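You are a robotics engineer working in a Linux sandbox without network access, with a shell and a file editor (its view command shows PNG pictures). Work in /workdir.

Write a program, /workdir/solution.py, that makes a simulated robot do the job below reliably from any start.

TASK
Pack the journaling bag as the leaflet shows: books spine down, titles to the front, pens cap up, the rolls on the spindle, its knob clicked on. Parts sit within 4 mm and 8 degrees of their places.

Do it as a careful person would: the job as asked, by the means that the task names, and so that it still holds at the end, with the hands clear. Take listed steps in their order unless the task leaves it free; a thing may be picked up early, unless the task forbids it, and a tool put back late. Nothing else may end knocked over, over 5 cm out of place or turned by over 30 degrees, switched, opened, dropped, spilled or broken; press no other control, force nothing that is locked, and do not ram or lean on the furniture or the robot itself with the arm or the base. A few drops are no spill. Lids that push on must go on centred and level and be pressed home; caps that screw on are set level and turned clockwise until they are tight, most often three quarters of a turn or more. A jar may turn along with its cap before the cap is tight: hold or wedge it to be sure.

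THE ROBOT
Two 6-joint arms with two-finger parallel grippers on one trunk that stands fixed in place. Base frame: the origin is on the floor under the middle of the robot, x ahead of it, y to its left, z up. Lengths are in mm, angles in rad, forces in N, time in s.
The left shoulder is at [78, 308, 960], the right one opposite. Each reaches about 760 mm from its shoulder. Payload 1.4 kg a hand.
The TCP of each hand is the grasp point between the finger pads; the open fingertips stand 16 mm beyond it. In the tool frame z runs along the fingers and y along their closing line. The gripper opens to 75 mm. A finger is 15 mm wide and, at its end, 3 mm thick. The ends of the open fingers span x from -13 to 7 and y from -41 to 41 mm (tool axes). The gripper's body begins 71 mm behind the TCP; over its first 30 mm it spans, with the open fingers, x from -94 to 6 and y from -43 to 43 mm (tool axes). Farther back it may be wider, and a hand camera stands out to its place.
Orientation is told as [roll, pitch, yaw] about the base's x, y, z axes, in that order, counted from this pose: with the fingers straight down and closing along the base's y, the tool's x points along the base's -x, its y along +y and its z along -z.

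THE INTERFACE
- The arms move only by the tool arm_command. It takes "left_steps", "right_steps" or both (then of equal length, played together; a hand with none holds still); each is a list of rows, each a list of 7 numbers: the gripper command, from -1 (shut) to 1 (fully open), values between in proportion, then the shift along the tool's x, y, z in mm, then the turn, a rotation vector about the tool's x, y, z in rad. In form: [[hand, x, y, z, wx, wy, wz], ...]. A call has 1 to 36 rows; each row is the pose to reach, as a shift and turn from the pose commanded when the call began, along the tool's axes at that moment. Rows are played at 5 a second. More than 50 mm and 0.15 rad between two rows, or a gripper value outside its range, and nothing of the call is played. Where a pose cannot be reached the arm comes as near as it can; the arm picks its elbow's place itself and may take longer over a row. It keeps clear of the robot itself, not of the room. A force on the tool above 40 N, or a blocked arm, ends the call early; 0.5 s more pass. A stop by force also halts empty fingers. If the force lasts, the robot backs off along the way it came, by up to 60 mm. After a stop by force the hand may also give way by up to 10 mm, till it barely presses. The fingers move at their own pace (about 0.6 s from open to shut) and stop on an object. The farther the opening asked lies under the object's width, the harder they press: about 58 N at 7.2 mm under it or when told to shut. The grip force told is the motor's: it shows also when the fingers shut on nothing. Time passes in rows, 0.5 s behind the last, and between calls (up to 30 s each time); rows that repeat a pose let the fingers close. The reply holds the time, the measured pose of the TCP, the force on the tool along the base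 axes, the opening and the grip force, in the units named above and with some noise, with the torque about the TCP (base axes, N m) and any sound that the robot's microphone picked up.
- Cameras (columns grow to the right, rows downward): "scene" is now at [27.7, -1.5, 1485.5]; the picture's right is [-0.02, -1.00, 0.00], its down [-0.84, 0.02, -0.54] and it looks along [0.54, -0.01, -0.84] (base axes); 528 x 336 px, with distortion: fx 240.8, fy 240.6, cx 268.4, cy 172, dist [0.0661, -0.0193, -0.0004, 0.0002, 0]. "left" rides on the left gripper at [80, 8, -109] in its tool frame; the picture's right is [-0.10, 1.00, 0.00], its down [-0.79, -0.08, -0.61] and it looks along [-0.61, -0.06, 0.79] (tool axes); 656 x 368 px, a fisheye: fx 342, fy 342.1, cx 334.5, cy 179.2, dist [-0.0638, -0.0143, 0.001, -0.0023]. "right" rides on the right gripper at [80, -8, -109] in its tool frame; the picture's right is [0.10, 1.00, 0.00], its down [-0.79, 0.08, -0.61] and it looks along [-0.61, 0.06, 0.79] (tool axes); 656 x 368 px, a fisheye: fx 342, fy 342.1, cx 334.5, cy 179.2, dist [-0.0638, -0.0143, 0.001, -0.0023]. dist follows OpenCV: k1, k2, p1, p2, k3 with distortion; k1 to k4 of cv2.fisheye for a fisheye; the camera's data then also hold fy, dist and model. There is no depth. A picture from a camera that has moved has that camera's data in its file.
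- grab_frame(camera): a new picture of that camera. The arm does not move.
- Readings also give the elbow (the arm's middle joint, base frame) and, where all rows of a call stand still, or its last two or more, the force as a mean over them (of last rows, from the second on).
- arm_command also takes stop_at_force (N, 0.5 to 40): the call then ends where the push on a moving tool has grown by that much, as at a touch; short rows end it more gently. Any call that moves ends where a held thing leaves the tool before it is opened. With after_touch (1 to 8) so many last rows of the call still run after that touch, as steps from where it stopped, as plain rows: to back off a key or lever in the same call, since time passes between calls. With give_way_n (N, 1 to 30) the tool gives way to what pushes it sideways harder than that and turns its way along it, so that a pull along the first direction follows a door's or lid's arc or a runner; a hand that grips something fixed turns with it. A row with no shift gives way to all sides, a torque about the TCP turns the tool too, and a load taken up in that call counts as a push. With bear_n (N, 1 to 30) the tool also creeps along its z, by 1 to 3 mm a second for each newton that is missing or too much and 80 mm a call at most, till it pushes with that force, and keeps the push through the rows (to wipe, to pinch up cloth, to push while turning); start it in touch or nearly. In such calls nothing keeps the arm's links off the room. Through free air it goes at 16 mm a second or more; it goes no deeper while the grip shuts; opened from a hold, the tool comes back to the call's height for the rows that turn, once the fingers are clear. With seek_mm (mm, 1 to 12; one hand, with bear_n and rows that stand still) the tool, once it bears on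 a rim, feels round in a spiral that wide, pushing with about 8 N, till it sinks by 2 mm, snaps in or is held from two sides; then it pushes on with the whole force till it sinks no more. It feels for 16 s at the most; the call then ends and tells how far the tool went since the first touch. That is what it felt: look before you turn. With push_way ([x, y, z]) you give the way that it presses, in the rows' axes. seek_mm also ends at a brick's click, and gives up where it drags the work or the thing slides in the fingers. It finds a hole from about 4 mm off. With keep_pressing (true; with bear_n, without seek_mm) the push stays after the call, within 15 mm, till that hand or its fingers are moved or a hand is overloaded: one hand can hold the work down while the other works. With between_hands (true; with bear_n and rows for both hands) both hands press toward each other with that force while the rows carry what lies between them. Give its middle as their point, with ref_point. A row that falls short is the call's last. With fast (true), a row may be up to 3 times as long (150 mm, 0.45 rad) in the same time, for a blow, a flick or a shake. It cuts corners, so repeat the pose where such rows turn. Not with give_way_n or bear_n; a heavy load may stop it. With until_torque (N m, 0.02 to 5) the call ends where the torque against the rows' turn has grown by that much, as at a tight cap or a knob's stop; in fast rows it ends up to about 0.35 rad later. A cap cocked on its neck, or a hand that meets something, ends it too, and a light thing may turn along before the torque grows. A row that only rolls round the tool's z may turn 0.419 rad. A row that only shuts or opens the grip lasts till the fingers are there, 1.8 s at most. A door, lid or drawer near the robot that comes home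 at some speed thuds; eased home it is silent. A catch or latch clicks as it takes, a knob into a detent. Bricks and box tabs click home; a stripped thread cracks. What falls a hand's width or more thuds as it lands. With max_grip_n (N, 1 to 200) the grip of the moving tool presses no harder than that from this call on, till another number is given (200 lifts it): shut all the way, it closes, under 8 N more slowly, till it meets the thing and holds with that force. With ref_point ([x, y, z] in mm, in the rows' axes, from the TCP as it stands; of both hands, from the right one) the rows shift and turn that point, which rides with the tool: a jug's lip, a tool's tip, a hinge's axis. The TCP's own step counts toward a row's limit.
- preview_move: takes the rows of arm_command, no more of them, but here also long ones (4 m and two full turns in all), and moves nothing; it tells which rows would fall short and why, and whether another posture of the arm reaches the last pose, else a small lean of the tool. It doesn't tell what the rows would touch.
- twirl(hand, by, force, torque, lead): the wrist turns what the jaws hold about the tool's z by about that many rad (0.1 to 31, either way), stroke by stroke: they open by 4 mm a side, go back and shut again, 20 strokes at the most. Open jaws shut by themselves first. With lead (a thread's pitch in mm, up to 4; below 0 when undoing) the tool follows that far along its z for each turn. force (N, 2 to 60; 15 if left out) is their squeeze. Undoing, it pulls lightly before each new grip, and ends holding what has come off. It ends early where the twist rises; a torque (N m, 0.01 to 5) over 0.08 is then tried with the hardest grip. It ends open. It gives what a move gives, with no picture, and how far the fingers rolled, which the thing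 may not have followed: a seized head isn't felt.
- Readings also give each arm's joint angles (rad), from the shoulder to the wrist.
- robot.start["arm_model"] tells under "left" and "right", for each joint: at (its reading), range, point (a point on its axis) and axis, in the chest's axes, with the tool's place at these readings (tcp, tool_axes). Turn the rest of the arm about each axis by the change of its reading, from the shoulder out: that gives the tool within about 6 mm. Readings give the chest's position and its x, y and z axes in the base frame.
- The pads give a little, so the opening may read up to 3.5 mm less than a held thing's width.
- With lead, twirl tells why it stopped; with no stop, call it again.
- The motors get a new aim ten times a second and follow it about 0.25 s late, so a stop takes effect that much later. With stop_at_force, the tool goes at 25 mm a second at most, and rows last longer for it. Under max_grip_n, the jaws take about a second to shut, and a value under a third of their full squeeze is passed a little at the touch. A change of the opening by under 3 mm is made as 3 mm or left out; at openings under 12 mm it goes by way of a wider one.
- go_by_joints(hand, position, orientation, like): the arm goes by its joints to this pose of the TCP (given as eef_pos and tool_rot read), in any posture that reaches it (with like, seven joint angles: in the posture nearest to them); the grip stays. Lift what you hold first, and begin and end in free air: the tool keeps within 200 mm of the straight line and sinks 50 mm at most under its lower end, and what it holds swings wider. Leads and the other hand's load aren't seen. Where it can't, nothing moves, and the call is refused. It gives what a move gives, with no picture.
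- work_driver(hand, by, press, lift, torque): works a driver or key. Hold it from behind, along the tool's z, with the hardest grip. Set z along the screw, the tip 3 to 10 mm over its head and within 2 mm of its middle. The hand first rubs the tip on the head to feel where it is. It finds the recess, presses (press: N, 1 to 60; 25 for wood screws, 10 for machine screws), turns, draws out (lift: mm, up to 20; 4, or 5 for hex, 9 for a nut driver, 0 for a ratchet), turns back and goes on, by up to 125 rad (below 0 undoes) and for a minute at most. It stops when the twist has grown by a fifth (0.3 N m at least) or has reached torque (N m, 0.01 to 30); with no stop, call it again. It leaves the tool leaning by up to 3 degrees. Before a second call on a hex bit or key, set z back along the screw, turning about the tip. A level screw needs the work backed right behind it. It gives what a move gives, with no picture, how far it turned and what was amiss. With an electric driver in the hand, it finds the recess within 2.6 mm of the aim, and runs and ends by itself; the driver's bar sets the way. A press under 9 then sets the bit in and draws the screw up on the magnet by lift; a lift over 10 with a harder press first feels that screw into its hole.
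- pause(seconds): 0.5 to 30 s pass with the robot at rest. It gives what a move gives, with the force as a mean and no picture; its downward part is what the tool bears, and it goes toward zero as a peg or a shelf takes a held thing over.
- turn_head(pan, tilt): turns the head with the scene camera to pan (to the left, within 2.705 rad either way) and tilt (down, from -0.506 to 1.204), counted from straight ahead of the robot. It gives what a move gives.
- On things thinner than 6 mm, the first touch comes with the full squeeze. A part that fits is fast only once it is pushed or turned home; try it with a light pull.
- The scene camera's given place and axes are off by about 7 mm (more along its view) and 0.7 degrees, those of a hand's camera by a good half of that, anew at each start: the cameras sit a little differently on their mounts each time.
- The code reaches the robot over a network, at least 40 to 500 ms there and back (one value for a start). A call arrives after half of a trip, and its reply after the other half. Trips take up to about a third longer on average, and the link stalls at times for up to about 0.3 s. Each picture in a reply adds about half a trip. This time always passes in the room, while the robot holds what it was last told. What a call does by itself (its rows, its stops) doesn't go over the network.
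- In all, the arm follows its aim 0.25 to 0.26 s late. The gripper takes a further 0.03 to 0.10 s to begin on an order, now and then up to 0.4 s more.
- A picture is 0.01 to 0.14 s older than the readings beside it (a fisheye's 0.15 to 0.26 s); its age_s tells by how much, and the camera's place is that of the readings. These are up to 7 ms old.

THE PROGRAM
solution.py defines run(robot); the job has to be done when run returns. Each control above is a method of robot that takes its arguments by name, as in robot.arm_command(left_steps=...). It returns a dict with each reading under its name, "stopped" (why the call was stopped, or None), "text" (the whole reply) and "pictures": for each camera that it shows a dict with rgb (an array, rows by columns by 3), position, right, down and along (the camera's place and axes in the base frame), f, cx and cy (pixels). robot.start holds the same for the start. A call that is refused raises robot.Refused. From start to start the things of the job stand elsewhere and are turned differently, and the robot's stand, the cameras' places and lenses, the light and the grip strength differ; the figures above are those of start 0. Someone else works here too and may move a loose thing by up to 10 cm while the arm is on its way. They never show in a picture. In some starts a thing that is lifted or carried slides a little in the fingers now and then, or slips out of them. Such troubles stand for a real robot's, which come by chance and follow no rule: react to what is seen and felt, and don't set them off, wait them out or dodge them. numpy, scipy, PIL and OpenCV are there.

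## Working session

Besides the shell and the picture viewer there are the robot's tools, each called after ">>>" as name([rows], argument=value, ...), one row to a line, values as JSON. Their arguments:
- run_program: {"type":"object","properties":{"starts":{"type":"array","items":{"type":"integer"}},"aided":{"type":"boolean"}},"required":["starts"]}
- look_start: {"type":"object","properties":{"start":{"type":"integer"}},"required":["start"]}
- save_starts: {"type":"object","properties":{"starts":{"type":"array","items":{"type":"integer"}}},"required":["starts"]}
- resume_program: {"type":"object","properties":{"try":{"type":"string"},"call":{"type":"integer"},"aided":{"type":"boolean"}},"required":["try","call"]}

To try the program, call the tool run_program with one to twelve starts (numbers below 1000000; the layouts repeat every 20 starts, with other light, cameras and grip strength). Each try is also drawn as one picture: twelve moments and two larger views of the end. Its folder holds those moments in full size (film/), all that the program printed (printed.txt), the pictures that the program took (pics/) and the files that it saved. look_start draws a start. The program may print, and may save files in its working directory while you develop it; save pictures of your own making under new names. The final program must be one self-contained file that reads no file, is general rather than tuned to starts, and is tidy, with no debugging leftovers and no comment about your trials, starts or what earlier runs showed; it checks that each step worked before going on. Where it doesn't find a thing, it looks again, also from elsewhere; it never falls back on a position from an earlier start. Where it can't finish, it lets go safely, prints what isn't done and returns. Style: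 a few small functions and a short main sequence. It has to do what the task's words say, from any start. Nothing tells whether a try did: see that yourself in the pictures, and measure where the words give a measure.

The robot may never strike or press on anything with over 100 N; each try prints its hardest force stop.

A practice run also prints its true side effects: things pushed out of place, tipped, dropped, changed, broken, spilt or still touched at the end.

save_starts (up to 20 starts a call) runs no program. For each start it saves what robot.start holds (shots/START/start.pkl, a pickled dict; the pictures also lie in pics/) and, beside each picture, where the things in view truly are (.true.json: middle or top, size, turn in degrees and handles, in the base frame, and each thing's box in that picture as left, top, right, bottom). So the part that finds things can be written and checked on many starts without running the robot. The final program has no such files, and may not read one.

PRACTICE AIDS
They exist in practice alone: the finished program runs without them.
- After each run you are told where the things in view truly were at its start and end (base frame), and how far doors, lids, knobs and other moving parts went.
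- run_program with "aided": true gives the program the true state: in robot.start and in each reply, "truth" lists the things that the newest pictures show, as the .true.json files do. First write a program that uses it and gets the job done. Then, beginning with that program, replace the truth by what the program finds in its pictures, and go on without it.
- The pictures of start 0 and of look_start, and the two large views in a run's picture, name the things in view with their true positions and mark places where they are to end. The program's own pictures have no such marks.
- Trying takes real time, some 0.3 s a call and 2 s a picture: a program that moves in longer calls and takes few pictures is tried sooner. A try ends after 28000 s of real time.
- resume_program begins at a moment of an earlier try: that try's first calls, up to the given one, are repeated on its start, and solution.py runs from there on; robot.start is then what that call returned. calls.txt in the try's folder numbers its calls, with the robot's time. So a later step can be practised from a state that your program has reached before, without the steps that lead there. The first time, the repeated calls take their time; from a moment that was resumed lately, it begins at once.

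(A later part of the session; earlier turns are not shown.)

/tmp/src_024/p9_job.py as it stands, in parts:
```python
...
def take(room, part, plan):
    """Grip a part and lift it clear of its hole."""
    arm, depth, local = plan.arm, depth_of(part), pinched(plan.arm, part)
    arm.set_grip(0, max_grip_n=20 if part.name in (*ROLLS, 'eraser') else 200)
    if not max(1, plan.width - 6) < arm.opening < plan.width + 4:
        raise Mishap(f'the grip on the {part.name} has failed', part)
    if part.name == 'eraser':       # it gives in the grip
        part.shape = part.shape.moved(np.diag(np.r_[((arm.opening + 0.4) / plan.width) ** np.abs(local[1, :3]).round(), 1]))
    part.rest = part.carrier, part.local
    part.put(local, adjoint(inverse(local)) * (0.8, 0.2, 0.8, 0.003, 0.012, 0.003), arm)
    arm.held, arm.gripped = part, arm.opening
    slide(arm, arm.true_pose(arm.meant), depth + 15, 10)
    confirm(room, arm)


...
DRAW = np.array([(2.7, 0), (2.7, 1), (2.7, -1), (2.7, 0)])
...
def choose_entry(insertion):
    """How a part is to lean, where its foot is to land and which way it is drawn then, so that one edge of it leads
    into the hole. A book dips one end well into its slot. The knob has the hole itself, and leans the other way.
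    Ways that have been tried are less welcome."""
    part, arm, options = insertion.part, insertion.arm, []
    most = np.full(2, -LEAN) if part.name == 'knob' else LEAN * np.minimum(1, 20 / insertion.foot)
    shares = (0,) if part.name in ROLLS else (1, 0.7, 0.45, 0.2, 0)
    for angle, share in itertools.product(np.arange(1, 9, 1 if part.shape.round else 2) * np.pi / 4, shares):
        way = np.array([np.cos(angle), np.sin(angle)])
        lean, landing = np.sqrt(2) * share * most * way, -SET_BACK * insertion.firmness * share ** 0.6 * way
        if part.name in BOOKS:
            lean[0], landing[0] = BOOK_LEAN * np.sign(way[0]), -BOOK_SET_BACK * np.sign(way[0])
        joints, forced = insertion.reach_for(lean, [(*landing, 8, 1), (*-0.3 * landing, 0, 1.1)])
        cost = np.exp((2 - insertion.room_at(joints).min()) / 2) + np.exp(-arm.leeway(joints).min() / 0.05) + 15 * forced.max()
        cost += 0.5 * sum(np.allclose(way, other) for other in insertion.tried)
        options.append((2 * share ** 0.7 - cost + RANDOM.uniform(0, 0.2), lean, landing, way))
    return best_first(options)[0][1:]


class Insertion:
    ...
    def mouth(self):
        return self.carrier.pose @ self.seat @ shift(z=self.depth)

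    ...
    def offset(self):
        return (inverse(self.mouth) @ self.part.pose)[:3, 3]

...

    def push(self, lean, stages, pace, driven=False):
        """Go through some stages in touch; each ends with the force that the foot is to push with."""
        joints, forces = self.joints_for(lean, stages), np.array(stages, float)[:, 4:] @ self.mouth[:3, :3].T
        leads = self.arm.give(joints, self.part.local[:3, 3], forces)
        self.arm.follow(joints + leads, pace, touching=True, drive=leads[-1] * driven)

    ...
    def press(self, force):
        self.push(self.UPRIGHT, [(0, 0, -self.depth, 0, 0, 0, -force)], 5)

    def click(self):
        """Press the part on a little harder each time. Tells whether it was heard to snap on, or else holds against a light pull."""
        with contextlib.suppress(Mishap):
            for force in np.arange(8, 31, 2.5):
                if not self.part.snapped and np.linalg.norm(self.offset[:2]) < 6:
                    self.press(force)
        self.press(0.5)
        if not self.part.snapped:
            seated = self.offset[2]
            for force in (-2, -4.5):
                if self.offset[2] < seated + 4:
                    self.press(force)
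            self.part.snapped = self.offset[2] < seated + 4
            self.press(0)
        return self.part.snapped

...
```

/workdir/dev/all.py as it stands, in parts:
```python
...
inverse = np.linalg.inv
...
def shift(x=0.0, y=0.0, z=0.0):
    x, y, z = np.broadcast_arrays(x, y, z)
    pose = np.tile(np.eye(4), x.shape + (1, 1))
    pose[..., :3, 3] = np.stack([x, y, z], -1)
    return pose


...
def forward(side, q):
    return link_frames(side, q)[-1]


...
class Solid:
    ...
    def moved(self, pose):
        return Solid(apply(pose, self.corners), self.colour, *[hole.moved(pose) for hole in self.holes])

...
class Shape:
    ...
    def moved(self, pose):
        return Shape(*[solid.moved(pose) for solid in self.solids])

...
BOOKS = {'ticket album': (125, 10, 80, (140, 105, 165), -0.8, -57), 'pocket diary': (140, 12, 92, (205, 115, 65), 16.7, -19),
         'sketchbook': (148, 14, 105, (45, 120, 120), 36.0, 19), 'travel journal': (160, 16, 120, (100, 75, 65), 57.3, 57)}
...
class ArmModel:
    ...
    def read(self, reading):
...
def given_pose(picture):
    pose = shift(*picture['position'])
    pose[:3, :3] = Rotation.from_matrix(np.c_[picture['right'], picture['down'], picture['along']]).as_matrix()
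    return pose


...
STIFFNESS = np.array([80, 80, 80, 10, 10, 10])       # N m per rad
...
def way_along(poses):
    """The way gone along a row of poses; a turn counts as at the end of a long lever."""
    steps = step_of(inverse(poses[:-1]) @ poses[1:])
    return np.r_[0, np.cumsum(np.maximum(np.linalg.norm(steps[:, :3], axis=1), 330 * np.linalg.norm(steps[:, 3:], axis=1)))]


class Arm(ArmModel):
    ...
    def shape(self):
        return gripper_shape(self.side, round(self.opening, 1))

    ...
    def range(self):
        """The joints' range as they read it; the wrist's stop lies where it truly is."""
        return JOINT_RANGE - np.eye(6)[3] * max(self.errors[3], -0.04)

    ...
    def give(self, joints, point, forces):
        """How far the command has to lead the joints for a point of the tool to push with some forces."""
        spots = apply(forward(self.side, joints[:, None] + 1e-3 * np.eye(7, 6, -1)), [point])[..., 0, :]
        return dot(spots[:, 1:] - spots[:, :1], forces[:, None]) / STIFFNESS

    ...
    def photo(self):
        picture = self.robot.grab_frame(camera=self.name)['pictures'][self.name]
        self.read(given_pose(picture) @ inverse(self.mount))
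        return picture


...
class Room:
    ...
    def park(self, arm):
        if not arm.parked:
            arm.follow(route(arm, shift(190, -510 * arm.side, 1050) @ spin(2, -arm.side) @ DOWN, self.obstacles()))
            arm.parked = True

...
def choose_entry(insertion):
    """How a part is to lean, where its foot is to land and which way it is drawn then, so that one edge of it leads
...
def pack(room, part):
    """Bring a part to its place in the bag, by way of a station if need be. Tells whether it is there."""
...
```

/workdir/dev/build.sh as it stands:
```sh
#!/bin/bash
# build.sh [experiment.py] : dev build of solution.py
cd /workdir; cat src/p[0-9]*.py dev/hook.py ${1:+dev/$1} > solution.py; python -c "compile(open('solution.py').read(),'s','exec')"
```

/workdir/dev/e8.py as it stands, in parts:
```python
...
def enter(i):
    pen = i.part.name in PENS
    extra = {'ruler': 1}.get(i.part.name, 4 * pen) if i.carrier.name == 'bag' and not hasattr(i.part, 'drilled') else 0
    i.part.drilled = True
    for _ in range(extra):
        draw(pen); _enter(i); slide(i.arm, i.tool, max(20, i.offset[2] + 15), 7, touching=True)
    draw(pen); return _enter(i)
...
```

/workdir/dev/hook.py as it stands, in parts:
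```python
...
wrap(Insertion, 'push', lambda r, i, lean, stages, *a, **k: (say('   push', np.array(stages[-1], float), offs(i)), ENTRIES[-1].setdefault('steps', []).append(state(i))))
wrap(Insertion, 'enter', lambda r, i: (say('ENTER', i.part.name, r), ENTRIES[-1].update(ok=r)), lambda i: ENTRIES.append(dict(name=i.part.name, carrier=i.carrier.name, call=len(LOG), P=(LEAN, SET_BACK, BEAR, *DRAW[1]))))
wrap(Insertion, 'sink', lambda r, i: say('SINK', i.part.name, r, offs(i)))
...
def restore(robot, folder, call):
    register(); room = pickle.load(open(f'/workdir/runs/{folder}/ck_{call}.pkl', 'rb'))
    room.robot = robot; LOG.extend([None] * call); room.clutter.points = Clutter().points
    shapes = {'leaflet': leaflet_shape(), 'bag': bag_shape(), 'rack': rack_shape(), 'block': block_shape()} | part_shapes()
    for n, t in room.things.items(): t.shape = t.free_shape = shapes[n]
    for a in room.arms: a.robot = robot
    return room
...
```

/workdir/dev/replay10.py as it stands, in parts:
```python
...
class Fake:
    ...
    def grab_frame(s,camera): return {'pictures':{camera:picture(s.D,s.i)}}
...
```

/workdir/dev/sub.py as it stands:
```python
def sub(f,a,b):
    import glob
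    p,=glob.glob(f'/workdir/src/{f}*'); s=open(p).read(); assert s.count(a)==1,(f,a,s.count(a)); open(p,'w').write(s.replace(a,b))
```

```bash
cd /workdir/dev; export OMP_NUM_THREADS=1 OPENBLAS_NUM_THREADS=1
cat > /tmp/f1.py <<'EOF'
from sub import sub
sub('p6','''        picture = self.robot.grab_frame(camera=self.name)['pictures'][self.name]
        self.read(given_pose(picture) @ inverse(self.mount))
        return picture
''','''        """A picture is older than its readings, so it has to be taken at rest."""
        for _ in range(5):
            before, picture = self.joints, self.robot.grab_frame(camera=self.name)['pictures'][self.name]
            self.read(given_pose(picture) @ inverse(self.mount))
            if way_along(forward(self.side, [before, self.joints]))[-1] < 2:
                break
        return picture
''')
sub('p9','''        part.shape = part.shape.moved(np.diag(np.r_[((arm.opening + 0.4) / plan.width) ** np.abs(local[1, :3]).round(), 1]))
''','''        squeeze = (arm.opening / (part.shape.high - part.shape.low)) ** np.abs(local[1, :3]).round()
        part.shape = part.shape.moved(np.diag([*squeeze, 1]))
''')
sub('p9','''        with contextlib.suppress(Mishap):
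            for force in np.arange(8, 31, 2.5):
                if not self.part.snapped and np.linalg.norm(self.offset[:2]) < 6:
                    self.press(force)
''','''        for force in (10, 14, 18, 23, 30):
            if not self.part.snapped and not self.arm.slipped and np.linalg.norm(self.offset[:2]) < 6:
                with contextlib.suppress(Mishap):       # a hard push ends with the arm told to be blocked
                    self.press(force)
''')
sub('p9','''        self.push(self.UPRIGHT, [(0, 0, -self.depth, 0, 0, 0, -force)], 5)
''','''        self.push(self.UPRIGHT, [(0, 0, -self.depth, 0, 0, 0, -force)], 7)
''')
sub('p9','''        cost += 0.5 * sum(np.allclose(way, other) for other in insertion.tried)
''','''        cost += 0.5 * sum(np.allclose(way, other) for other in insertion.tried)
        cost += 0.08 * max(insertion.rise_under(DRAW[0, 0] * way, joints[-1]) + 10, 0) * (part.name in BOOKS)
''')
sub('p9','''    def push(self, lean, stages, pace, driven=False):''','''    def rise_under(self, pull, joints):
        """How far the part's foot rises when the soft arm pulls it sideways."""
        lead, = self.arm.give(joints[None], self.part.local[:3, 3], [self.mouth[:3, :2] @ pull])
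        return np.diff((forward(self.arm.side, [joints, joints + lead]) @ self.part.local)[:, 2, 3])[0]

    def push(self, lean, stages, pace, driven=False):''')
sub('p6','forces[:, None]) / STIFFNESS','np.asarray(forces)[:, None]) / STIFFNESS')
EOF
python /tmp/f1.py 2>&1 || PYTHONPATH=. python /tmp/f1.py; grep -n "rise_under" ../src/p9_job.py; sed -n 185,215p ../runs/024_start98/notes.txt | cut -c1-200; sed -n 190,200p ../runs/024_start98/calls.txt | cut -c1-150
```

```text
Traceback (most recent call last):
  File "/tmp/f1.py", line 1, in <module>
    from sub import sub
ModuleNotFoundError: No module named 'sub'
169:        cost += 0.08 * max(insertion.rise_under(DRAW[0, 0] * way, joints[-1]) + 10, 0) * (part.name in BOOKS)
213:    def rise_under(self, pull, joints):
[191]   look l bag:0.48/847/0.6 block:0.57/374/0.4 knob:0.43/196/2.0 leafle:0.34>0.39/435/9.3 peg st:0.47>0.50/114/0.5
[193]   look l bag:0.52/753/0.8 block:0.54/245/0.3 knob:0.41/209/1.2 leafle:0.32>0.36/400/6.8 peg st:0.46>0.52/99/3.1
[193]    hover [-0.  -4.5] [ -0.  -11.3] xyz [-2.4 -4.4 11.9] deg [11.2 -0.1 -0. ] F [ 1.3 -1.5  0.5]
[194]    push [-0.  -4.5 -2.   1.   0.   0.  -4.5] xyz [-1.1 -5.3 -3.5] deg [11.4  0.2  0.1] F [-0.9  0.1  6.8]
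[195]    push [ 0.   0.  -2.   1.   0.   4.1 -4.5] xyz [-1.1  2.3 -7.8] deg [12.   0.6  0.1] F [-2.  -0.5  3.5]
[196]    push [ 0.   0.  -9.   0.   0.   0.  -5.5] xyz [  2.8  -1.2 -11.6] deg [ 0.2  0.2 -0. ] F [-3.   2.8  7.6]
[196] ENTER knob True
[197]    push [  0.   0. -10.   0.   0.   0.  -8.] xyz [  0.8  -0.6 -12.6] deg [0.1 0.2 0. ] F [ 1.  -0.9  8.1]
[198] STOPPED stopped in row 8 (left hand): the arm was blocked; the commanded pose is now the measured one
[201]    push [  0.    0.  -10.    0.    0.    0.   -0.5] xyz [ 0.6  1.  -9.3] deg [ 0.2 -0.1 -0.1] F [-3.2  2.6  0.9]
[202]    push [  0.   0. -10.   0.   0.   0.   2.] xyz [ 1.2  2.3 -5.2] deg [ 0.6 -0.5 -0.1] F [ 0.4  0.3 -1.4]
[203]    push [  0.   0. -10.   0.   0.   0.   0.] xyz [ 0.1  1.2 -9.4] deg [ 0.3 -0.2 -0.1] F [-0.6 -0.6  1.1]
[203] CLICK False xyz [ 0.1  1.2 -9.4] deg [ 0.3 -0.2 -0.1] F [-0.6 -0.6  1.1]
[204]    slide 12 [ 1.  -0.2 12. ] [ 2.2 -2.1  0.2]
[206]   look l bag:0.43/610/0.2 block:0.58/191/0.5 knob:0.38/215/1.0 leafle:0.31>0.34/380/5.9 peg st:0.45>0.51/94/1.4
[206]    hover [-3.2 -3.2] [-8. -8.] xyz [-5.  -4.7  6.3] deg [ 7.  -7.2  0.1] F [ 2.1 -2.2 -0.5]
[207]    push [-3.2 -3.2 -2.   1.   0.   0.  -4.5] xyz [-5.1 -5.2 -4.3] deg [ 7.6 -7.8  0.3] F [-1.9  2.4  4.9]
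[208]    push [ 0.   0.  -2.   1.   2.9  2.9 -4.5] xyz [ 1.9  0.5 -7.4] deg [ 8.3 -8.5 -0.2] F [0.7 0.2 2.9]
[209]    push [ 0.   0.  -9.   0.   0.   0.  -5.5] xyz [ -1.6   1.8 -11.3] deg [ 0.4 -0.1  0.1] F [ 1.1 -2.1  7.5]
[209] ENTER knob True
[210]    push [  0.   0. -10.   0.   0.   0.  -8.] xyz [ -1.4   0.7 -12.7] deg [0.1 0.1 0.2] F [-1.1  0.9  7.8]
[211] STOPPED stopped in row 8 (left hand): the arm was blocked; the commanded pose is now the measured one
[214]    push [  0.    0.  -10.    0.    0.    0.   -0.5] xyz [ 0.9  0.8 -9.4] deg [ 0.3 -0.1  0. ] F [-0.7  0.   1. ]
[215]    push [  0.   0. -10.   0.   0.   0.   2.] xyz [ 1.8  2.  -5.7] deg [ 0.6 -0.3 -0.1] F [-0.9  1.2 -0.6]
[216]    push [  0.    0.  -10.    0.    0.    0.    4.5] xyz [12.5 19.6 31.6] deg [ 6.3 -3.5 -0.3] F [-1.6  2.2 -1.2]
[217]    push [  0.   0. -10.   0.   0.   0.   0.] xyz [ 2.7  4.4 -1.1] deg [ 1.5 -0.6 -0.1] F [-1.3  2.3  2.1]
[217] CLICK False xyz [ 2.7  4.4 -1.1] deg [ 1.5 -0.6 -0.1] F [-1.3  2.3  2.1]
[218]    slide 13.890996763486442 [-0.4  0.2 14.8] [ 1.9 -0.2 -0.6]
[220]   look l bag:0.44/563/0.4 block:0.49/159/0.3 knob:0.44/196/1.0 leafle:0.32>0.37/351/5.9 peg st:0.46>0.51/100/0.7
[220]    hover [-4.5  0. ] [-11.3   0. ] xyz [-4.4 -4.   4.7] deg [ -0.8 -10.4  -0.2] F [ 2.  -2.5  0.7]
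[221]    push [-4.5  0.  -2.   1.   0.   0.  -4.5] xyz [-6.7 -0.8 -4.2] deg [ -0.4 -11.3   0.3] F [-0.2  1.3  5.6]
190 481.3 s arm_command
191 481.6 s grab_frame
192 485.9 s arm_command
193 485.9 s grab_frame
194 491.9 s arm_command
195 496.4 s arm_command
196 501.8 s arm_command
197 504.1 s arm_command
198 506.8 s arm_command
199 507.6 s go_by_joints
200 508.4 s go_by_joints
```

```bash
cd /workdir; grep -nE "MISHAP|STOPPED|TEXT|CLICK|MISSING|ENTER.*False|SINK.*False|FAILED" runs/024_start95/notes.txt | cut -c1-200 | head -30; grep -n -A70 "===== green pen" runs/024_start95/notes.txt | cut -c1-200 | head -5; ls dev/*.py | tr '\n' ' '
```

```text
83:[94] ENTER pocket diary False
90:[100] ENTER pocket diary False
97:[106] ENTER pocket diary False
122:[131] ENTER sketchbook False
223:[234] TEXT heard: snap
226:[235] CLICK True xyz [  0.3  -0.7 -11.6] deg [ 0.2  0.1 -0.1] F [-0.3  2.9 -4.3]
249:[258] MISHAP the correction roller is not where it was
373:[389] ENTER orange pen False
380:[395] ENTER orange pen False
387:[401] ENTER orange pen False
394:[407] ENTER orange pen False
401:[413] ENTER orange pen False
408:[419] ENTER orange pen False
410:[420] MISHAP the orange pen does not go in
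420:[436] ENTER orange pen False
432:[446] ===== green pen
433-[446] PLAN green pen right 3.4 w13 [ -0.   -4.9 119.3] [ 0.   0.6 -0.8] bag [-50.  -27.9]
434-[448]   look r bag:0.50/394/1.8 block:0.71/425/0.5 green :0.58/234/0.4 leafle:0.20>0.64/440/5.8
435-[450]   look r bag:0.37>0.40/370/5.7 block:0.65/921/0.5 green :0.52/400/0.4 leafle:0.74/368/0.3
436-[453]   look r bag:0.55/383/0.4 block:0.68/502/0.5 green :0.47/345/2.3 leafle:0.63/490/0.2
dev/all.py dev/ba_bag.py dev/base0.py dev/c1.py dev/c2.py dev/c3.py dev/ck.py dev/e1.py dev/e10.py dev/e2.py dev/e3.py dev/e4.py dev/e5.py dev/e6.py dev/e7.py dev/e8.py dev/e9.py dev/fake.py dev/feas.py dev/feas2.py dev/fit_all.py dev/fit_finger.py dev/hook.py dev/jl.py dev/jm.py dev/k1.py dev/kd.py dev/l1.py dev/lib.py dev/lm.py dev/m.py dev/mont.py dev/pf.py dev/q.py dev/q1.py dev/q2.py dev/replay0.py dev/replay10.py dev/s1.py dev/s10.py dev/s11.py dev/s12.py dev/s13.py dev/s14.py dev/s15.py dev/s16.py dev/s17.py dev/s18.py dev/s19.py dev/s2.py dev/s20.py dev/s21.py dev/s22.py dev/s23.py dev/s24.py dev/s25.py dev/s26.py dev/s3.py dev/s30.py dev/s31.py dev/s32.py dev/s33.py dev/s34.py dev/s35.py dev/s36.py dev/s37.py dev/s38.py dev/s39.py dev/s4.py dev/s40.py dev/s41.py dev/s42.py dev/s43.py dev/s44.py dev/s45.py dev/s46.py dev/s47.py dev/s48.py dev/s49.py dev/s5.py dev/s50.py dev/s51.py dev/s6.py dev/s60.py dev/s61.py dev/s62.py dev/s63.py dev/s64.py dev/s65.py dev/s66.py dev/s67.py dev/s68.py dev/s69.py dev/s7.py dev/s70.py dev/s71.py dev/s72.py dev/s73.py dev/s74.py dev/s75.py dev/s76.py dev/s77.py dev/s78.py dev/s79.py dev/s8.py dev/s80.py dev/s81.py dev/s82.py dev/s83.py dev/s84.py dev/s85.py dev/s86.py dev/s87.py dev/s9.py dev/shapefit.py dev/show.py dev/sub.py dev/sv.py dev/t.py dev/t10.py dev/t11.py dev/t12.py dev/t13.py dev/t14.py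 dev/t15.py dev/t16.py dev/t2.py dev/t3.py dev/t4.py dev/t5.py dev/t6.py dev/t7.py dev/t8.py dev/t9.py dev/tr.py dev/txt.py dev/ws.py dev/x.py 
```

```bash
cd /workdir; sed -n 355,431p runs/024_start95/notes.txt | cut -c1-190
```

```text
[370] ENTER red pen True
[371]    slide -50 [ -1.6   0.6 -46.8] [-1.2  1.7  3.2]
[371] SINK red pen True xyz [ -0.3  -1.7 -46.8] deg [0.  0.1 0.1] F [-1.2  1.7  3.2]
[374]   look l bag:0.65/163/1.0 red pe:0.60/250/0.3 leafle:0.50/112/2.5
[374] PACKED red pen [0.2 0.1 0. ] [-0.4  0.4]
[374] ===== orange pen
[374] PLAN orange pen right 3.7 w13 [ -2.8  -4.9 126.7] [ 0.4  0.6 -0.7] bag [-80.  -27.9]
[377]   look r bag:0.47/124/1.1 orange:0.71/243/0.6 leafle:0.38>0.56/508/6.5
[379]   look r bag:0.44>0.48/189/1.9 block:0.57/296/0.2 orange:0.60/402/0.7 leafle:0.56/479/0.3
[382]   look r bag:0.47/140/0.1 orange:0.55/326/3.9 leafle:0.56/503/0.9
[382] taken 11.5 [ 0.1 -0.   0.5  0.  -1.1  0. ]
[382] insertion cost 0.1 gap 0
[384]   look r bag:0.00/0/0.0 orange:0.67/309/1.9
[386]   look r bag:0.52/202/0.7 rack:0.74/265/1.4 orange:0.70/316/1.5
[386]    hover [-2.1  2.1] [ 8. -8.] xyz [-3.2  3.5  6.4] deg [7.4 7.9 0.2] F [ 3.4  2.1 -0.1]
[387]    push [-2.1  2.1 -2.   1.   0.   0.  -3. ] xyz [-2.   1.1 -2.2] deg [8.  8.2 0.2] F [-2.1 -0.8  4.1]
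[388]    push [ 0.   0.  -2.   1.   1.9 -1.9 -3. ] xyz [ 1.  -1.1 -2.9] deg [8.  8.2 0.1] F [-1.9  0.4  4.4]
[389]    push [ 0.  0. -9.  0.  0.  0. -4.] xyz [-1.  -0.1 -2.9] deg [ 0.5  0.5 -0.1] F [-1.6 -2.   6.8]
[389] ENTER orange pen False
[390]    slide 12.085960956345502 [ 1.4 -0.8 19. ] [-3.3 -1.6 -1.1]
[392]   look r bag:0.49/139/0.3 orange:0.73/314/1.3
[392]    hover [2.1 2.1] [-8. -8.] xyz [1.9 1.  6.9] deg [ 7.2 -7.3 -0. ] F [ 1.4  1.5 -0.9]
[393]    push [ 2.1  2.1 -2.   1.   0.   0.  -3. ] xyz [ 0.1 -0.1 -3.5] deg [ 7.8 -7.8  0.2] F [-1.3 -1.   4.6]
[394]    push [ 0.   0.  -2.   1.  -1.9 -1.9 -3. ] xyz [-2.6 -0.5 -4.4] deg [ 7.8 -7.8  0.1] F [-0.8 -0.5  6.5]
[395]    push [ 0.  0. -9.  0.  0.  0. -4.] xyz [-1.6 -2.3 -3.3] deg [-0.5 -0.5 -0. ] F [-2.  -0.5  6.1]
[395] ENTER orange pen False
[396]    slide 12 [ 0.5 -0.7 23.7] [-2.9 -2.3 -0.6]
[398]   look r bag:0.36/133/2.5 rack:0.69/150/0.8 orange:0.74/324/0.5
[398]    hover [0. 3.] [ -0.  -11.3] xyz [0.  3.6 8.7] deg [10.8  0.   0.4] F [1.3 0.9 0.6]
[399]    push [ 0.  3. -2.  1.  0.  0. -3.] xyz [-0.5  0.4 -2.8] deg [11.3  0.3 -0.2] F [-1.5 -0.6  4.3]
[400]    push [ 0.   0.  -2.   1.  -0.  -2.7 -3. ] xyz [ 0.9 -1.6 -3.9] deg [11.2  0.2 -0.1] F [0.4 1.3 6.1]
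[401]    push [ 0.  0. -9.  0.  0.  0. -4.] xyz [-0.4 -0.9 -2.8] deg [ 0.4  0.7 -0.1] F [-1.8 -1.1  6.2]
[401] ENTER orange pen False
[402]    slide 12.199915481331232 [ 0.8 -1.  26.8] [-1.7 -1.8 -0.8]
[404]   look r bag:0.54/226/0.8 rack:0.74/422/1.3 orange:0.74/326/1.5
[404]    hover [-2.4  0. ] [ 7.9 -0. ] xyz [-4.4  1.7 11.8] deg [-0.2  8.1  0.4] F [-5.8 -4.4 -2.7]
[405]    push [-2.4  0.  -2.   1.   0.   0.  -3. ] xyz [-3.4 -1.4 -1.3] deg [-0.2  8.2 -0.2] F [-3.3 -2.4  3.6]
[406]    push [ 0.   0.  -2.   1.   2.7 -0.  -3. ] xyz [ 0.6 -2.4 -1.7] deg [-0.1  7.8 -0. ] F [-3.5  0.2  6.1]
[407]    push [ 0.  0. -9.  0.  0.  0. -4.] xyz [-2.6 -1.3 -2.5] deg [ 0.3  0.9 -0.1] F [-0.7 -0.2  8.4]
[407] ENTER orange pen False
[408]    slide 12.456185481534362 [ 0.5 -0.7 24.6] [-2.  -2.3 -0.7]
[410]   look r bag:0.41>0.46/143/2.3 rack:0.66/113/0.6 orange:0.72/311/3.3
[410]    hover [0. 3.] [ -0.  -11.3] xyz [-4.   0.4  6.9] deg [9.6 1.1 0.3] F [ 2.1  1.6 -0.2]
[411]    push [ 0.  3. -2.  1.  0.  0. -3.] xyz [-0.5  2.6 -2.9] deg [11.4  0.1  0.2] F [-1.2  0.2  5.1]
[412]    push [ 0.   0.  -2.   1.  -0.  -2.7 -3. ] xyz [ 1.1  0.5 -3.9] deg [11.4 -0.1 -0.1] F [-0.2  1.   5.3]
[413]    push [ 0.  0. -9.  0.  0.  0. -4.] xyz [-0.5  1.  -3. ] deg [ 0.5  0.5 -0.2] F [-2.  -2.   6.3]
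[413] ENTER orange pen False
[414]    slide 12 [ 1.3 -1.5 24.2] [-2.6 -1.5 -0.5]
[416]   look r bag:0.47>0.52/121/0.7 rack:0.74/779/0.6 orange:0.65/309/5.2
[416]    hover [ 1.7 -1.7] [-5.6  5.6] xyz [-0.9 -3.3 10.5] deg [-7.2 -4.3 -0.3] F [-0.2  0.3 -0.7]
[417]    push [ 1.7 -1.7 -2.   1.   0.   0.  -3. ] xyz [ 1.1 -2.4 -2. ] deg [-5.7 -5.7 -0.2] F [-1.8 -2.   4. ]
[418]    push [ 0.   0.  -2.   1.  -1.9  1.9 -3. ] xyz [-1.6  0.1 -1.8] deg [-5.5 -5.5  0.1] F [-4.4 -6.1  2.6]
[419]    push [ 0.  0. -9.  0.  0.  0. -4.] xyz [ 0.2 -1.1 -3.4] deg [-0.1 -0.9 -0.1] F [-0.2  0.7  7.2]
[419] ENTER orange pen False
[420]    slide 12 [ 1.2 -2.9 12.5] [-0.9  0.1 -1. ]
[420] MISHAP the orange pen does not go in
[421]    slide 80 [ 0.5 -1.3 80. ] [-3.5 -2.8 -1.6]
[427]   look l bag:0.48/1265/0.8 block:0.58/348/1.0
[427] insertion cost 0.3 gap 0
[430]   look r bag:0.00/0/0.0 orange:0.60/315/8.7
[433]   look r bag:0.56/389/1.5 rack:0.71/665/1.5 orange:0.66/312/0.2
[433]    hover [ 2.1 -2.1] [-8.  8.] xyz [-2.4 -1.9  3.8] deg [-7.7 -6.8  0.2] F [ 3.2  1.5 -0.6]
[434]    push [ 2.1 -2.1 -2.   1.   0.   0.  -3. ] xyz [ 0.3 -2.5 -2. ] deg [-8.  -7.9 -0.1] F [-2.  -2.4  3.4]
[435]    push [ 0.   0.  -2.   1.  -1.9  1.9 -3. ] xyz [-2.3  2.  -1.6] deg [-7.5 -7.8  0.2] F [ 2.4 -0.7  5.9]
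[436]    push [ 0.  0. -9.  0.  0.  0. -4.] xyz [-1.6  1.3 -3.3] deg [ 0.1 -0.1  0.2] F [ 0.2 -0.6  7. ]
[436] ENTER orange pen False
[437]    slide 12 [-0.2 -1.  26.5] [-2.8 -0.7 -1.6]
[439]   look r bag:0.00/0/0.0 orange:0.62/284/2.0
[439]    hover [0. 3.] [ -0.  -11.3] xyz [-0.5  1.   6.8] deg [10.2  0.2 -0. ] F [ 3.   1.2 -0.5]
[440]    push [ 0.  3. -2.  1.  0.  0. -3.] xyz [-3.2  2.1 -3.4] deg [11.7  0.9 -0.6] F [ 0.2 -1.1  3.9]
[441]    push [ 0.   0.  -2.   1.  -0.  -2.7 -3. ] xyz [ -3.5  -9.  -10.9] deg [10.7  1.2 -1.2] F [-2.2  1.6  2.5]
[442]    push [ 0.  0. -9.  0.  0.  0. -4.] xyz [ -6.   -6.7 -25.4] deg [-0.9  1.8 -0.8] F [1.3 0.5 1.6]
[442] ENTER orange pen True
[443]    slide -50 [ -0.6  -4.  -46.4] [-0.7 -2.   3.7]
[443] SINK orange pen True xyz [ -3.1  -4.1 -46.4] deg [-0.2  0.8 -0.6] F [-0.7 -2.   3.7]
[446]   look r bag:0.57/231/0.3 rack:0.71/488/2.2 orange:0.73/164/0.2
[446] PACKED orange pen [ 0.1 -0.   0. ] [-0.2 -0.1]
```

```bash
cd /workdir/dev; export OMP_NUM_THREADS=1 OPENBLAS_NUM_THREADS=1
cat > /tmp/f2.py <<'EOF'
from sub import sub
sub('p9','''        self.firmness, self.tried = 1.5 if self.part.name == 'knob' else 1, []
''','''        self.firmness, self.tried, self.aside = 1.5 if self.part.name == 'knob' else 1, [], np.zeros(2)
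''')
sub('p9','''        return self.carrier.pose @ self.seat @ shift(z=self.depth)
''','''        return self.carrier.pose @ self.seat @ shift(*self.aside, self.depth)
''')
sub('p9','''    def enter(self):
        """Set the part's foot on the hole, draw it across until it drops in, and right the part. Tells whether it went in.
        A book is not pressed down till then, since it would turn in the fingers and jam."""
        lean, landing, way = choose_entry(self)
        self.tried.append(way)
''','''    def enter(self, ahead):
        """Set the part's foot on the hole, or some way ahead of it, draw it across until it drops in, and right the part.
        Tells whether it went in. A book is not pressed down till then, since it would turn in the fingers and jam."""
        lean, landing, way = choose_entry(self)
        self.tried.append(way)
        self.aside = ahead * way * (lean.any() and self.part.name not in BOOKS)
''')
sub('p9','''        for _ in range(6):
            entered = not self.depth or self.enter() or self.part.snapped
''','''        for ahead in (0, 0, 4, 4, 0, 4):
            entered = not self.depth or self.enter(ahead) or self.part.snapped
''')
EOF
PYTHONPATH=. python /tmp/f2.py
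sed -i "s/wrap(Insertion, 'enter', lambda r, i: /wrap(Insertion, 'enter', lambda r, i, *a: /; s/lambda i: ENTRIES.append/lambda i, *a: ENTRIES.append/" hook.py
cat e9.py; cat e8.py; cat t15.py; cat fake.py
```

```text
def experiment(robot):
    out = []
    for name, side in (('right', 1), ('left', -1)):
        reading = shift(*robot.start[name + '_eef_pos']); reading[:3, :3] = Rotation.from_euler('xyz', robot.start[name + '_tool_rot']).as_matrix(); here = reading @ DOWN
        rng = np.random.default_rng(side + 5)
        for k in range(45):
            y, z, yaw, tilt = -side * rng.uniform(-150, 400), rng.uniform(775, 900), rng.uniform(-2.9, 2.9), rng.uniform(-0.6, 0.6)
            poses = np.array([shift(380, y, 950) @ spin(2, yaw) @ spin(1, tilt) @ DOWN] + [shift(x, y, z) @ spin(2, yaw) @ spin(1, tilt) @ DOWN for x in np.arange(380, 170, -6.)])
            q = backward(side, poses); ok = np.minimum(q - JOINT_RANGE[0], JOINT_RANGE[1] - q).min(1) > 0
            n = np.argmin(np.r_[ok, False])
            if n < 15: continue
            steps = np.c_[np.ones(n), step_of(inverse(here) @ poses[:n])]
            try: r = robot.preview_move(**{name + '_steps': steps.tolist()}); out.append((side, q[:n], r['text']))
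            except robot.Refused as e: out.append((side, q[:n], 'REFUSED ' + str(e)))
    pickle.dump(out, open('probe.pkl', 'wb')); print(len(out), out[0][2][:600])

TRIES = 6
DICE = np.random.default_rng()
def draw(pen):
    g = globals(); c = lambda *v: v[DICE.integers(len(v))]
    g['LEAN'], g['SET_BACK'], g['BEAR'] = c(0.1, 0.14, 0.185), c(3, 4.5, 6) if pen else c(3, 4.5), c(1.5, 3, 5)
    g['PULL'], g['SWAY'], g['STEER'] = BEAR * c(0.3, 0.6, 0.9), BEAR * c(0, 0.15, 0.35), c(0, 1)
_enter = Insertion.enter
def enter(i):
    pen = i.part.name in PENS
    extra = {'ruler': 1}.get(i.part.name, 4 * pen) if i.carrier.name == 'bag' and not hasattr(i.part, 'drilled') else 0
    i.part.drilled = True
    for _ in range(extra):
        draw(pen); _enter(i); slide(i.arm, i.tool, max(20, i.offset[2] + 15), 7, touching=True)
    draw(pen); return _enter(i)
Insertion.enter = enter
def experiment(robot):
    if time.time() - os.path.getmtime('/workdir/solution.py') > 1200: print('LATE'); return
    t0 = time.time()
    room = Room(robot); room.survey(); failed = 0
    def stop(room, m):
        if 'not to be seen' in str(m) and not m.thing: raise TimeoutError
    wrap(globals(), 'recover', None, stop)
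    for name in places():
        try: ok = pack(room, room.things[name])
        except TimeoutError: ok = False; say('GIVEN UP', name)
        if time.time() - t0 > 70 * 60: print('TIME at', name); return
        if not ok:
            print('FAILED', name); failed += 1
            if any(a.held for a in room.arms) or failed > 1 or name in STACK: return
    for arm in room.arms: room.park(arm)
# offline: the whole job on a kinematic robot with perfect sight
from t14 import *
import types
room,f=setup(DIRS[int(sys.argv[1])]); t0=time.time()
def look(arm,*parts): return types.SimpleNamespace(shown=list(room.things.values()),missed=[])
room.look=look; Insertion.click=lambda s: setattr(s.part,"snapped",True) or True
_take=lib.take
def take(room,part,plan): f.width=plan.width-2; _take(room,part,plan)
lib.take=take
for name in places():
    print(name,pack(room,room.things[name]),f.calls,f.rows,f'{time.time()-t0:.0f}',flush=True)
# a purely kinematic robot with perfect sight, for checking the logic
from lib import *
NAMES={'journaling bag':'bag','book rack':'rack','pen block':'block'}
class Fake:
    Refused=Exception
    def __init__(s,n):
        s.start=pickle.load(open(f'/workdir/shots/{n}/start.pkl','rb')); s.state=dict(s.start); s.cmd={}; s.calls=0; s.rows=0
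        for a in ('left','right'):
            p=shift(*s.start[a+'_eef_pos']); p[:3,:3]=Rotation.from_euler('xyz',s.start[a+'_tool_rot']).as_matrix(); s.cmd[a]=p@DOWN
        s.state.update(stopped=None,text='heard: click'); s.width=0
    def arm_command(s,left_steps=None,right_steps=None,**k):
        a,rows=('left',left_steps) if left_steps else ('right',right_steps); rows=np.array(rows); s.calls+=1; s.rows+=len(rows)
        P=s.cmd[a]@pose_of(rows[:,1:]); Q=np.concatenate([s.cmd[a][None],P]); d=step_of(inverse(Q[:-1])@Q[1:])
        assert len(rows)<=36 and np.linalg.norm(d[:,:3],axis=1).max()<50 and np.linalg.norm(d[:,3:],axis=1).max()<.15, d
        side=1 if a=='right' else -1; q=s.__dict__.setdefault('q',{}).get(a,backward(side,s.cmd[a]))
        for c in backward(side,P): q=np.clip(q,c-FRICTION,c+FRICTION)
        s.q[a]=q; M=forward(side,q)
        s.cmd[a]=P[-1]; s.state[a+'_eef_pos']=M[:3,3]; s.state[a+'_tool_rot']=Rotation.from_matrix((M@DOWN)[:3,:3]).as_euler('xyz')
        s.state[a+'_gripper_width']=max((rows[-1,0]+1)*37.5,s.width if rows[-1,0]==-1 else 0)
        return dict(s.state)
    def turn_head(s,**k): return dict(s.state)
    def go_by_joints(s,hand,position,orientation,**k):
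        p=shift(*position); p[:3,:3]=Rotation.from_euler('xyz',orientation).as_matrix(); s.cmd[hand]=p@DOWN
        return dict(s.state)
```

```bash
cd /workdir/dev; export OMP_NUM_THREADS=1 OPENBLAS_NUM_THREADS=1
cat > e11.py <<'EOF'

def experiment(robot):
    room = restore(robot, '024_start98', 182)
    print(pack(room, room.things['knob']))
    for arm in room.arms: room.park(arm)
EOF
./build.sh e11.py; timeout 300 python t15.py 3 | tail -3; ls ../runs/024_start99/*.pkl; grep -n "=====" ../runs/024_start99/notes.txt
```

```text
green pen True 206 2276 26
blue pen True 218 2459 29
purple pen True 230 2605 31
../runs/024_start99/ck_114.pkl
../runs/024_start99/ck_149.pkl
../runs/024_start99/ck_167.pkl
../runs/024_start99/ck_185.pkl
../runs/024_start99/ck_223.pkl
../runs/024_start99/ck_245.pkl
../runs/024_start99/ck_51.pkl
../runs/024_start99/ck_75.pkl
../runs/024_start99/ck_94.pkl
../runs/024_start99/log.pkl
51:[51] ===== ticket album
76:[75] ===== pocket diary
94:[94] ===== sketchbook
112:[114] ===== travel journal
141:[149] ===== teal roll
159:[167] ===== cream roll
177:[185] ===== black roll
211:[223] ===== knob
233:[245] ===== eraser
```

>>> resume_program(try="024_start98", call=182)

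```text
start 98: the program ran to its end; ended at 526 s after 24 calls; force stops 0; side effects: none; picture: runs/025_start98/film.png
truly, at the start (base frame, mm): journaling bag middle [488.0, -56.0, 805.0], turned -90.0 degrees; ticket album middle [427.0, 219.0, 796.0], turned -100.0 degrees; pocket diary middle [465.0, 212.0, 802.0], turned -100.0 degrees; sketchbook middle [502.0, 206.0, 808.0], turned -100.0 degrees; travel journal middle [540.0, 199.0, 816.0], turned -100.0 degrees; felt pen middle [490.0, -295.0, 823.0], turned -90.0 degrees; felt pen middle [536.0, -243.0, 823.0], turned -90.0 degrees; felt pen middle [444.0, -347.0, 823.0], turned -90.0 degrees; felt pen middle [536.0, -295.0, 823.0], turned -90.0 degrees; felt pen middle [490.0, -347.0, 823.0], turned -90.0 degrees; short ruler middle [494.0, -243.0, 831.0], turned -90.0 degrees; paste stick middle [444.0, -295.0, 810.0], turned -90.0 degrees; sleeved eraser middle [398.0, -243.0, 798.0], turned -90.0 degrees; correction roller middle [375.0, -41.0, 786.0], turned 66.0 degrees; peg stamp middle [389.0, -413.0, 780.0], turned -150.0 degrees; small ink pad middle [332.0, -276.0, 777.0], turned -72.0 degrees
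truly, at the end (base frame, mm): journaling bag middle [489.0, -55.0, 805.0], turned -90.0 degrees; ticket album middle [489.0, -9.0, 805.0], turned -90.0 degrees; pocket diary middle [504.0, -9.0, 811.0], turned -90.0 degrees; sketchbook middle [525.0, -9.0, 817.0], turned -90.0 degrees; travel journal middle [546.0, -11.0, 825.0], turned -90.0 degrees; felt pen middle [490.0, -295.0, 823.0], turned -90.0 degrees; felt pen middle [536.0, -243.0, 823.0], turned -90.0 degrees; felt pen middle [444.0, -347.0, 823.0], turned -90.0 degrees; felt pen middle [536.0, -295.0, 823.0], turned -90.0 degrees; felt pen middle [490.0, -347.0, 823.0], turned -90.0 degrees; short ruler middle [494.0, -243.0, 831.0], turned -90.0 degrees; paste stick middle [444.0, -295.0, 810.0], turned -90.0 degrees; sleeved eraser middle [398.0, -243.0, 798.0], turned -90.0 degrees; correction roller middle [375.0, -41.0, 786.0], turned 66.0 degrees; peg stamp middle [389.0, -413.0, 780.0], turned -150.0 degrees; small ink pad middle [332.0, -276.0, 777.0], turned -72.0 degrees
True
end real 166s cpu 3s rss 216 {'arm_command': 144, 'grab_frame': 11, 'go_by_joints': 10}
```

```bash
cd /workdir; cut -c1-190 runs/025_start98/notes.txt
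```

```text
[182] ===== knob
[182] PLAN knob left 1.8 w18 [-2.8 -4.9 22.7] [ 0.4  0.6 -0.7] bag [85. 32.]
[184]   look l knob:0.53/258/0.6
[186]   look l knob:0.41/232/0.3
[189]   look l knob:0.42/200/1.6
[189] taken 16.5 [ 2.2 -0.1  0.1 -0.1  0.4 -0. ]
[189] insertion cost 0.5 gap 0
[191]   look l bag:0.49/835/0.5 block:0.57/379/0.4 knob:0.44/222/2.0 leafle:0.35>0.39/430/8.3 peg st:0.49/117/0.2
[193]   look l bag:0.59/1066/0.7 block:0.60/353/0.3 knob:0.44/194/0.7 leafle:0.36>0.40/395/6.7 peg st:0.45>0.52/114/2.0
[193]    hover [ 3.2 -3.2] [ 8. -8.] xyz [ 1.4 -2.8 13.3] deg [ 7.9  7.8 -0.2] F [ 2.8 -1.5  0.7]
[194]    push [ 3.2 -3.2 -2.   1.   0.   0.  -4.5] xyz [ 1.7 -5.3 -3.2] deg [7.8 8.  0.2] F [-0.6  0.5  5.8]
[195]    push [ 0.   0.  -2.   1.  -2.9  2.9 -4.5] xyz [-3.9  0.7 -2.7] deg [8.4 8.8 0.5] F [-2.5 -2.8  3.3]
[196]    push [ 0.   0.  -9.   0.   0.   0.  -5.5] xyz [  0.9  -0.9 -11.5] deg [0.1 0.3 0.1] F [ 0.5 -1.2  4.9]
[196] ENTER knob True
[197] STOPPED stopped in row 10 (left hand): the arm was blocked; the commanded pose is now the measured one
[200] TEXT heard: snap
[200] STOPPED stopped in row 23 (left hand): the arm was blocked; the commanded pose is now the measured one
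[202]    push [  0.   0. -10.   0.   0.   0. -14.] xyz [  1.3   0.6 -10.3] deg [ 0.5 -0.1  0.2] F [-0.3  0.9  2.1]
[203]    push [  0.    0.  -10.    0.    0.    0.   -0.5] xyz [  0.7   1.  -10.8] deg [ 0.2 -0.2 -0.1] F [-1.8  0.9  0.7]
[203] CLICK True xyz [  0.7   1.  -10.8] deg [ 0.2 -0.2 -0.1] F [-1.8  0.9  0.7]
[205] PACKED knob [0. 0. 0.] [ 0. -0.]
```

```bash
cd /workdir/dev; export OMP_NUM_THREADS=1 OPENBLAS_NUM_THREADS=1; cat s87.py; timeout 200 python s87.py | cut -c1-220; cat t14.py; cat lib.py
```

```text
from show import *
import re
np.set_printoptions(precision=0)
for d in sorted(glob.glob('/workdir/runs/0[12]*_start*')):
    try: L=pickle.load(open(d+'/log.pkl','rb'))['log']; notes=open(d+'/notes.txt').read()
    except Exception: continue
    for m in re.finditer(r'\[(\d+)\] MISHAP the (.*) has slipped out',notes):
        c=int(m.group(1)); print(d[-11:],m.group(2),[l[:110] for l in notes[:m.start()].split('\n') if 'PLAN' in l or 'taken' in l][-2:])
        g=max(k for k in range(c) if L[k] and 'max_grip_n' in L[k][1]); h='left' if 'left_steps' in L[g][1] else 'right'; p0=np.array(L[g][2][h+'_eef_pos']); t0=L[g][2]['time_s']
        for k in range(g,c):
            n,kw,r=L[k][:3]
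            if n=='arm_command': print('    ',k+1,len(kw.get(h+'_steps',[])),'t %.1f'%(r['time_s']-t0),np.array(r[h+'_eef_pos'])-p0,r[h+'_gripper_width'],r[h+'_finger_force'],r.get('heard'),(r['stopped'] or '')[:20])
019_start56 knob ['[187] PLAN knob left 1.0 w17 [ 1.  -1.8 24.5] [-0.1  0.2 -1. ] bag [85. 32.]', '[194] taken 16.5 [ 1.2  0.1  4.1 -0.   1.4 -0.1]']
     192 3 t 0.0 [0. 0. 0.] 16.5 58.2 None 
     193 5 t 1.6 [ 1.  0. 16.] 16.5 57.7 None 
     195 34 t 3.9 [ 49. -18.  36.] 0.0 40.3 None stopped in row 4 (le
023_start87 travel journal ['[102] taken 13.5 [-0.5 -0.2  1.7  0.2  0.1 -0.3]', '[115] PLAN travel journal left 5.9 w16 [ -7.4   0.  109.1] [ 0.9 -0.  -0.4] bag [-45.   57.3]']
     126 3 t 0.0 [0. 0. 0.] 15.6 58.0 None 
     127 7 t 2.7 [-4.  2. 39.] 0.0 44.7 None stopped in row 7 (le
023_start88 knob ['[332] PLAN knob right 1.6 w17 [-2.  -3.5 23.7] [ 0.3  0.4 -0.9] bag [85. 32.]', '[346] taken 15.2 [-7.7 -0.  -3.  -0.  -0.2 -0.1]']
     344 3 t 0.0 [0. 0. 0.] 15.2 59.0 None 
     345 5 t 1.8 [ 3.  3. 21.] 15.2 58.9 None 
     347 22 t 7.9 [ 102. -405.  116.] 15.2 58.9 None 
     349 5 t 11.0 [  94. -411.  112.] 15.2 59.3 None 
     350 16 t 15.1 [  87. -416.   95.] 15.2 59.1 None 
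     352 21 t 20.9 [  90. -418.   79.] 15.2 59.1 None 
     353 21 t 26.1 [  95. -411.   81.] 15.2 59.3 None 
     354 23 t 31.5 [ 104. -409.   76.] 15.2 59.3 None 
     355 14 t 35.1 [ 101. -410.   93.] 15.2 59.3 None 
     356 13 t 38.9 [  95. -399.   92.] 15.2 59.5 None 
     358 20 t 44.5 [  92. -398.   77.] 15.2 59.2 None 
     359 21 t 49.7 [  96. -406.   78.] 15.2 59.2 None 
     360 22 t 54.9 [ 102. -408.   76.] 15.2 58.7 None 
     361 14 t 58.5 [ 101. -408.   93.] 15.2 58.5 None 
     362 13 t 62.3 [ 109. -404.   88.] 15.2 58.9 None 
     364 17 t 67.1 [ 109. -402.   73.] 15.2 59.2 None 
     365 20 t 72.0 [ 105. -407.   73.] 15.2 59.1 None 
     366 22 t 77.3 [ 100. -408.   77.] 15.2 58.5 None 
     367 14 t 80.9 [ 101. -408.   95.] 15.2 59.2 None 
     368 14 t 84.8 [ 110. -403.   88.] 15.2 58.8 None 
     370 17 t 89.8 [ 108. -402.   74.] 15.2 58.7 None 
     371 20 t 94.6 [ 104. -408.   73.] 15.2 58.8 None 
     372 22 t 99.8 [  99. -408.   77.] 15.2 59.1 None 
     373 15 t 103.6 [  99. -408.   95.] 15.2 58.7 None 
     374 13 t 107.3 [ 106. -418.   89.] 15.2 59.0 None 
     376 33 t 115.6 [ 103. -421.   78.] 15.2 58.8 None 
     377 20 t 120.4 [ 101. -413.   78.] 15.2 59.0 None 
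     378 22 t 125.8 [  98. -409.   79.] 15.2 59.5 None 
     379 16 t 129.8 [  98. -411.   97.] 14.8 58.4 None 
     380 13 t 133.6 [ 104. -418.   92.] 14.8 59.1 None 
     382 21 t 139.6 [ 105. -421.   88.] 14.8 59.2 None 
     383 20 t 144.4 [ 101. -422.   79.] 14.8 59.1 None 
     384 19 t 149.1 [  99. -415.   79.] 14.4 58.9 None 
     385 22 t 154.3 [  96. -410.   81.] 14.4 59.0 None 
     386 18 t 156.0 [  96. -408.   65.] 0.0 43.1 None stopped in row 5 (ri
023_start89 teal roll ['[129] PLAN teal roll left 1.5 w41 [-2.1  0.  18.4] [ 0.3 -0.  -1. ] bag [85. 32.]', '[136] taken 40.1 [-0.   0.   1.5 -0.  -0.2 -0.1]']
     134 3 t 0.0 [0. 0. 0.] 40.1 16.3 None 
     135 5 t 1.7 [ 2.  1. 17.] 40.1 16.2 None 
     137 25 t 5.0 [  54. -183.   86.] 25.4 0.1 None stopped in row 8 (le
024_start94 ink pad ['[407] PLAN ink pad right 6.4 w35 [ 1.6  2.1 52.6] [-0.1 -0.3 -1. ] bag [ 85.8 -53.8]', '[414] taken 36.1 [ 0.9 -1.3  3.5 -8.2  1.6  2. ]']
     412 3 t 0.0 [0. 0. 0.] 36.3 50.8 None 
     413 5 t 1.8 [ 1. -1. 19.] 36.1 50.8 None 
     415 15 t 5.3 [-18.  15. 172.] 0.0 36.8 None stopped in row 7 (ri
024_start99 travel journal ['[114] PLAN travel journal left 3.1 w16 [ -3.1  -0.  113.4] [ 0.4 -0.  -0.9] bag [-45.   57.3]', '[121] taken 15.7 [ 1.2  0.1 -0.9 -0.   0.5  0.2]']
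     119 3 t 0.0 [0. 0. 0.] 15.7 53.0 None 
     120 7 t 2.0 [-1.  1. 32.] 15.7 53.0 None 
     122 14 t 3.1 [ 1.  1. 39.] 0.0 40.4 None stopped in row 1 (le
# offline: the whole job on a kinematic robot with perfect sight
from sv import *
from fake import Fake
import lib
TN={'correction roller':'correction roller','peg stamp':'peg stamp','small ink pad':'ink pad'}
def setup(d):
    V,T,D=survey(d); n=int(d[-2:]); f=Fake(n%20); room=Room(f)
    mk=lambda s,p:View(p,s['camera'],[(gripper_shape(a,round(w,1)),q) for a,w,q in s['arms']])
    for c in room.carriers: c.put(V[-1][0]['poses'][c.name],np.zeros(6))
    L=pickle.load(open(d+'/loose.pkl','rb')); L['knob']=on_table(*KNOB[n],0)
    if n==35: L['black roll']=on_table(376,430,0)
    for t in truth(n%20):
        if t['name'] in TN: L[TN[t['name']]]=on_table(*t['centre'][:2],np.radians(t['yaw']))
    for k,p in L.items(): room.things[k].put(p,np.zeros(6))
    for e in V: room.chart(mk(*e))
    return room,f
if __name__=='__main__':
  for i in sys.argv[1:]:
    d=DIRS[int(i)]; room,f=setup(d); out=[]; t0=time.time()
    for name,place in places().items():
        part=room.things[name]
        if not part.found: out.append(name+' ???'); continue
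        for k in range(3):
            p=plan_move(room,part,place); out.append(f"{name[:4]}:{p.arm.name[0]}{p.cost:.0f}{'' if p.place is place else '>'}")
            room.stand(part,room.things[p.place.carrier],p.place.pose)
            if p.place is place: break
    print(d[-2:],' '.join(out),f'{time.time()-t0:.0f}s',flush=True)
import glob,pickle,json,time,sys
exec(compile(''.join(open(f).read() for f in sorted(glob.glob('/workdir/src/p[0-9]*.py'))),'/workdir/dev/all.py','exec'))
open('/workdir/dev/all.py','w').write(''.join(open(f).read() for f in sorted(glob.glob('/workdir/src/p[0-9]*.py'))))
np.set_printoptions(suppress=True,linewidth=170,precision=2)
def truth(s):
    T=[]
    for f in glob.glob(f'/workdir/shots/{s}/pics/*.true.json'):
        L=json.load(open(f))['things']
        if len(L)>len(T): T=L
    return T
def overlay(view,outs,s=2,crop=None,gain=1):
    im=cv2.resize(np.clip(view.picture['rgb'][...,::-1]*float(gain),0,255).astype(np.uint8),None,fx=s,fy=s,interpolation=cv2.INTER_CUBIC)
    k=im.shape[1]/view.size[0]
    for o in outs:
        if len(o.pixels)==0: continue
        d,l=o.match(np.zeros(6),2.)
        for p,a,b in zip(o.pixels,d,l):
            c=(0,255,0) if b>.3 and abs(a)<.7 else (0,255,255) if b>.3 else (0,0,255)
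            cv2.circle(im,tuple(((p+.5)*k-.5).round().astype(int)),0 if s<2 else 1,c,-1)
    if crop is not None:
        (x,y),w=crop; im=cv2.getRectSubPix(im,(int(w*s),int(w*s)),(float(x*s),float(y*s)))
    return im[::-1,::-1] if view.fisheye else im
def tile(ims,cols,f='a'):
    ims=list(ims)
    while len(ims)%cols: ims.append(ims[0]*0)
    cv2.imwrite(f'/workdir/v/{f}.png',np.vstack([np.hstack(ims[i:i+cols]) for i in range(0,len(ims),cols)]))
```

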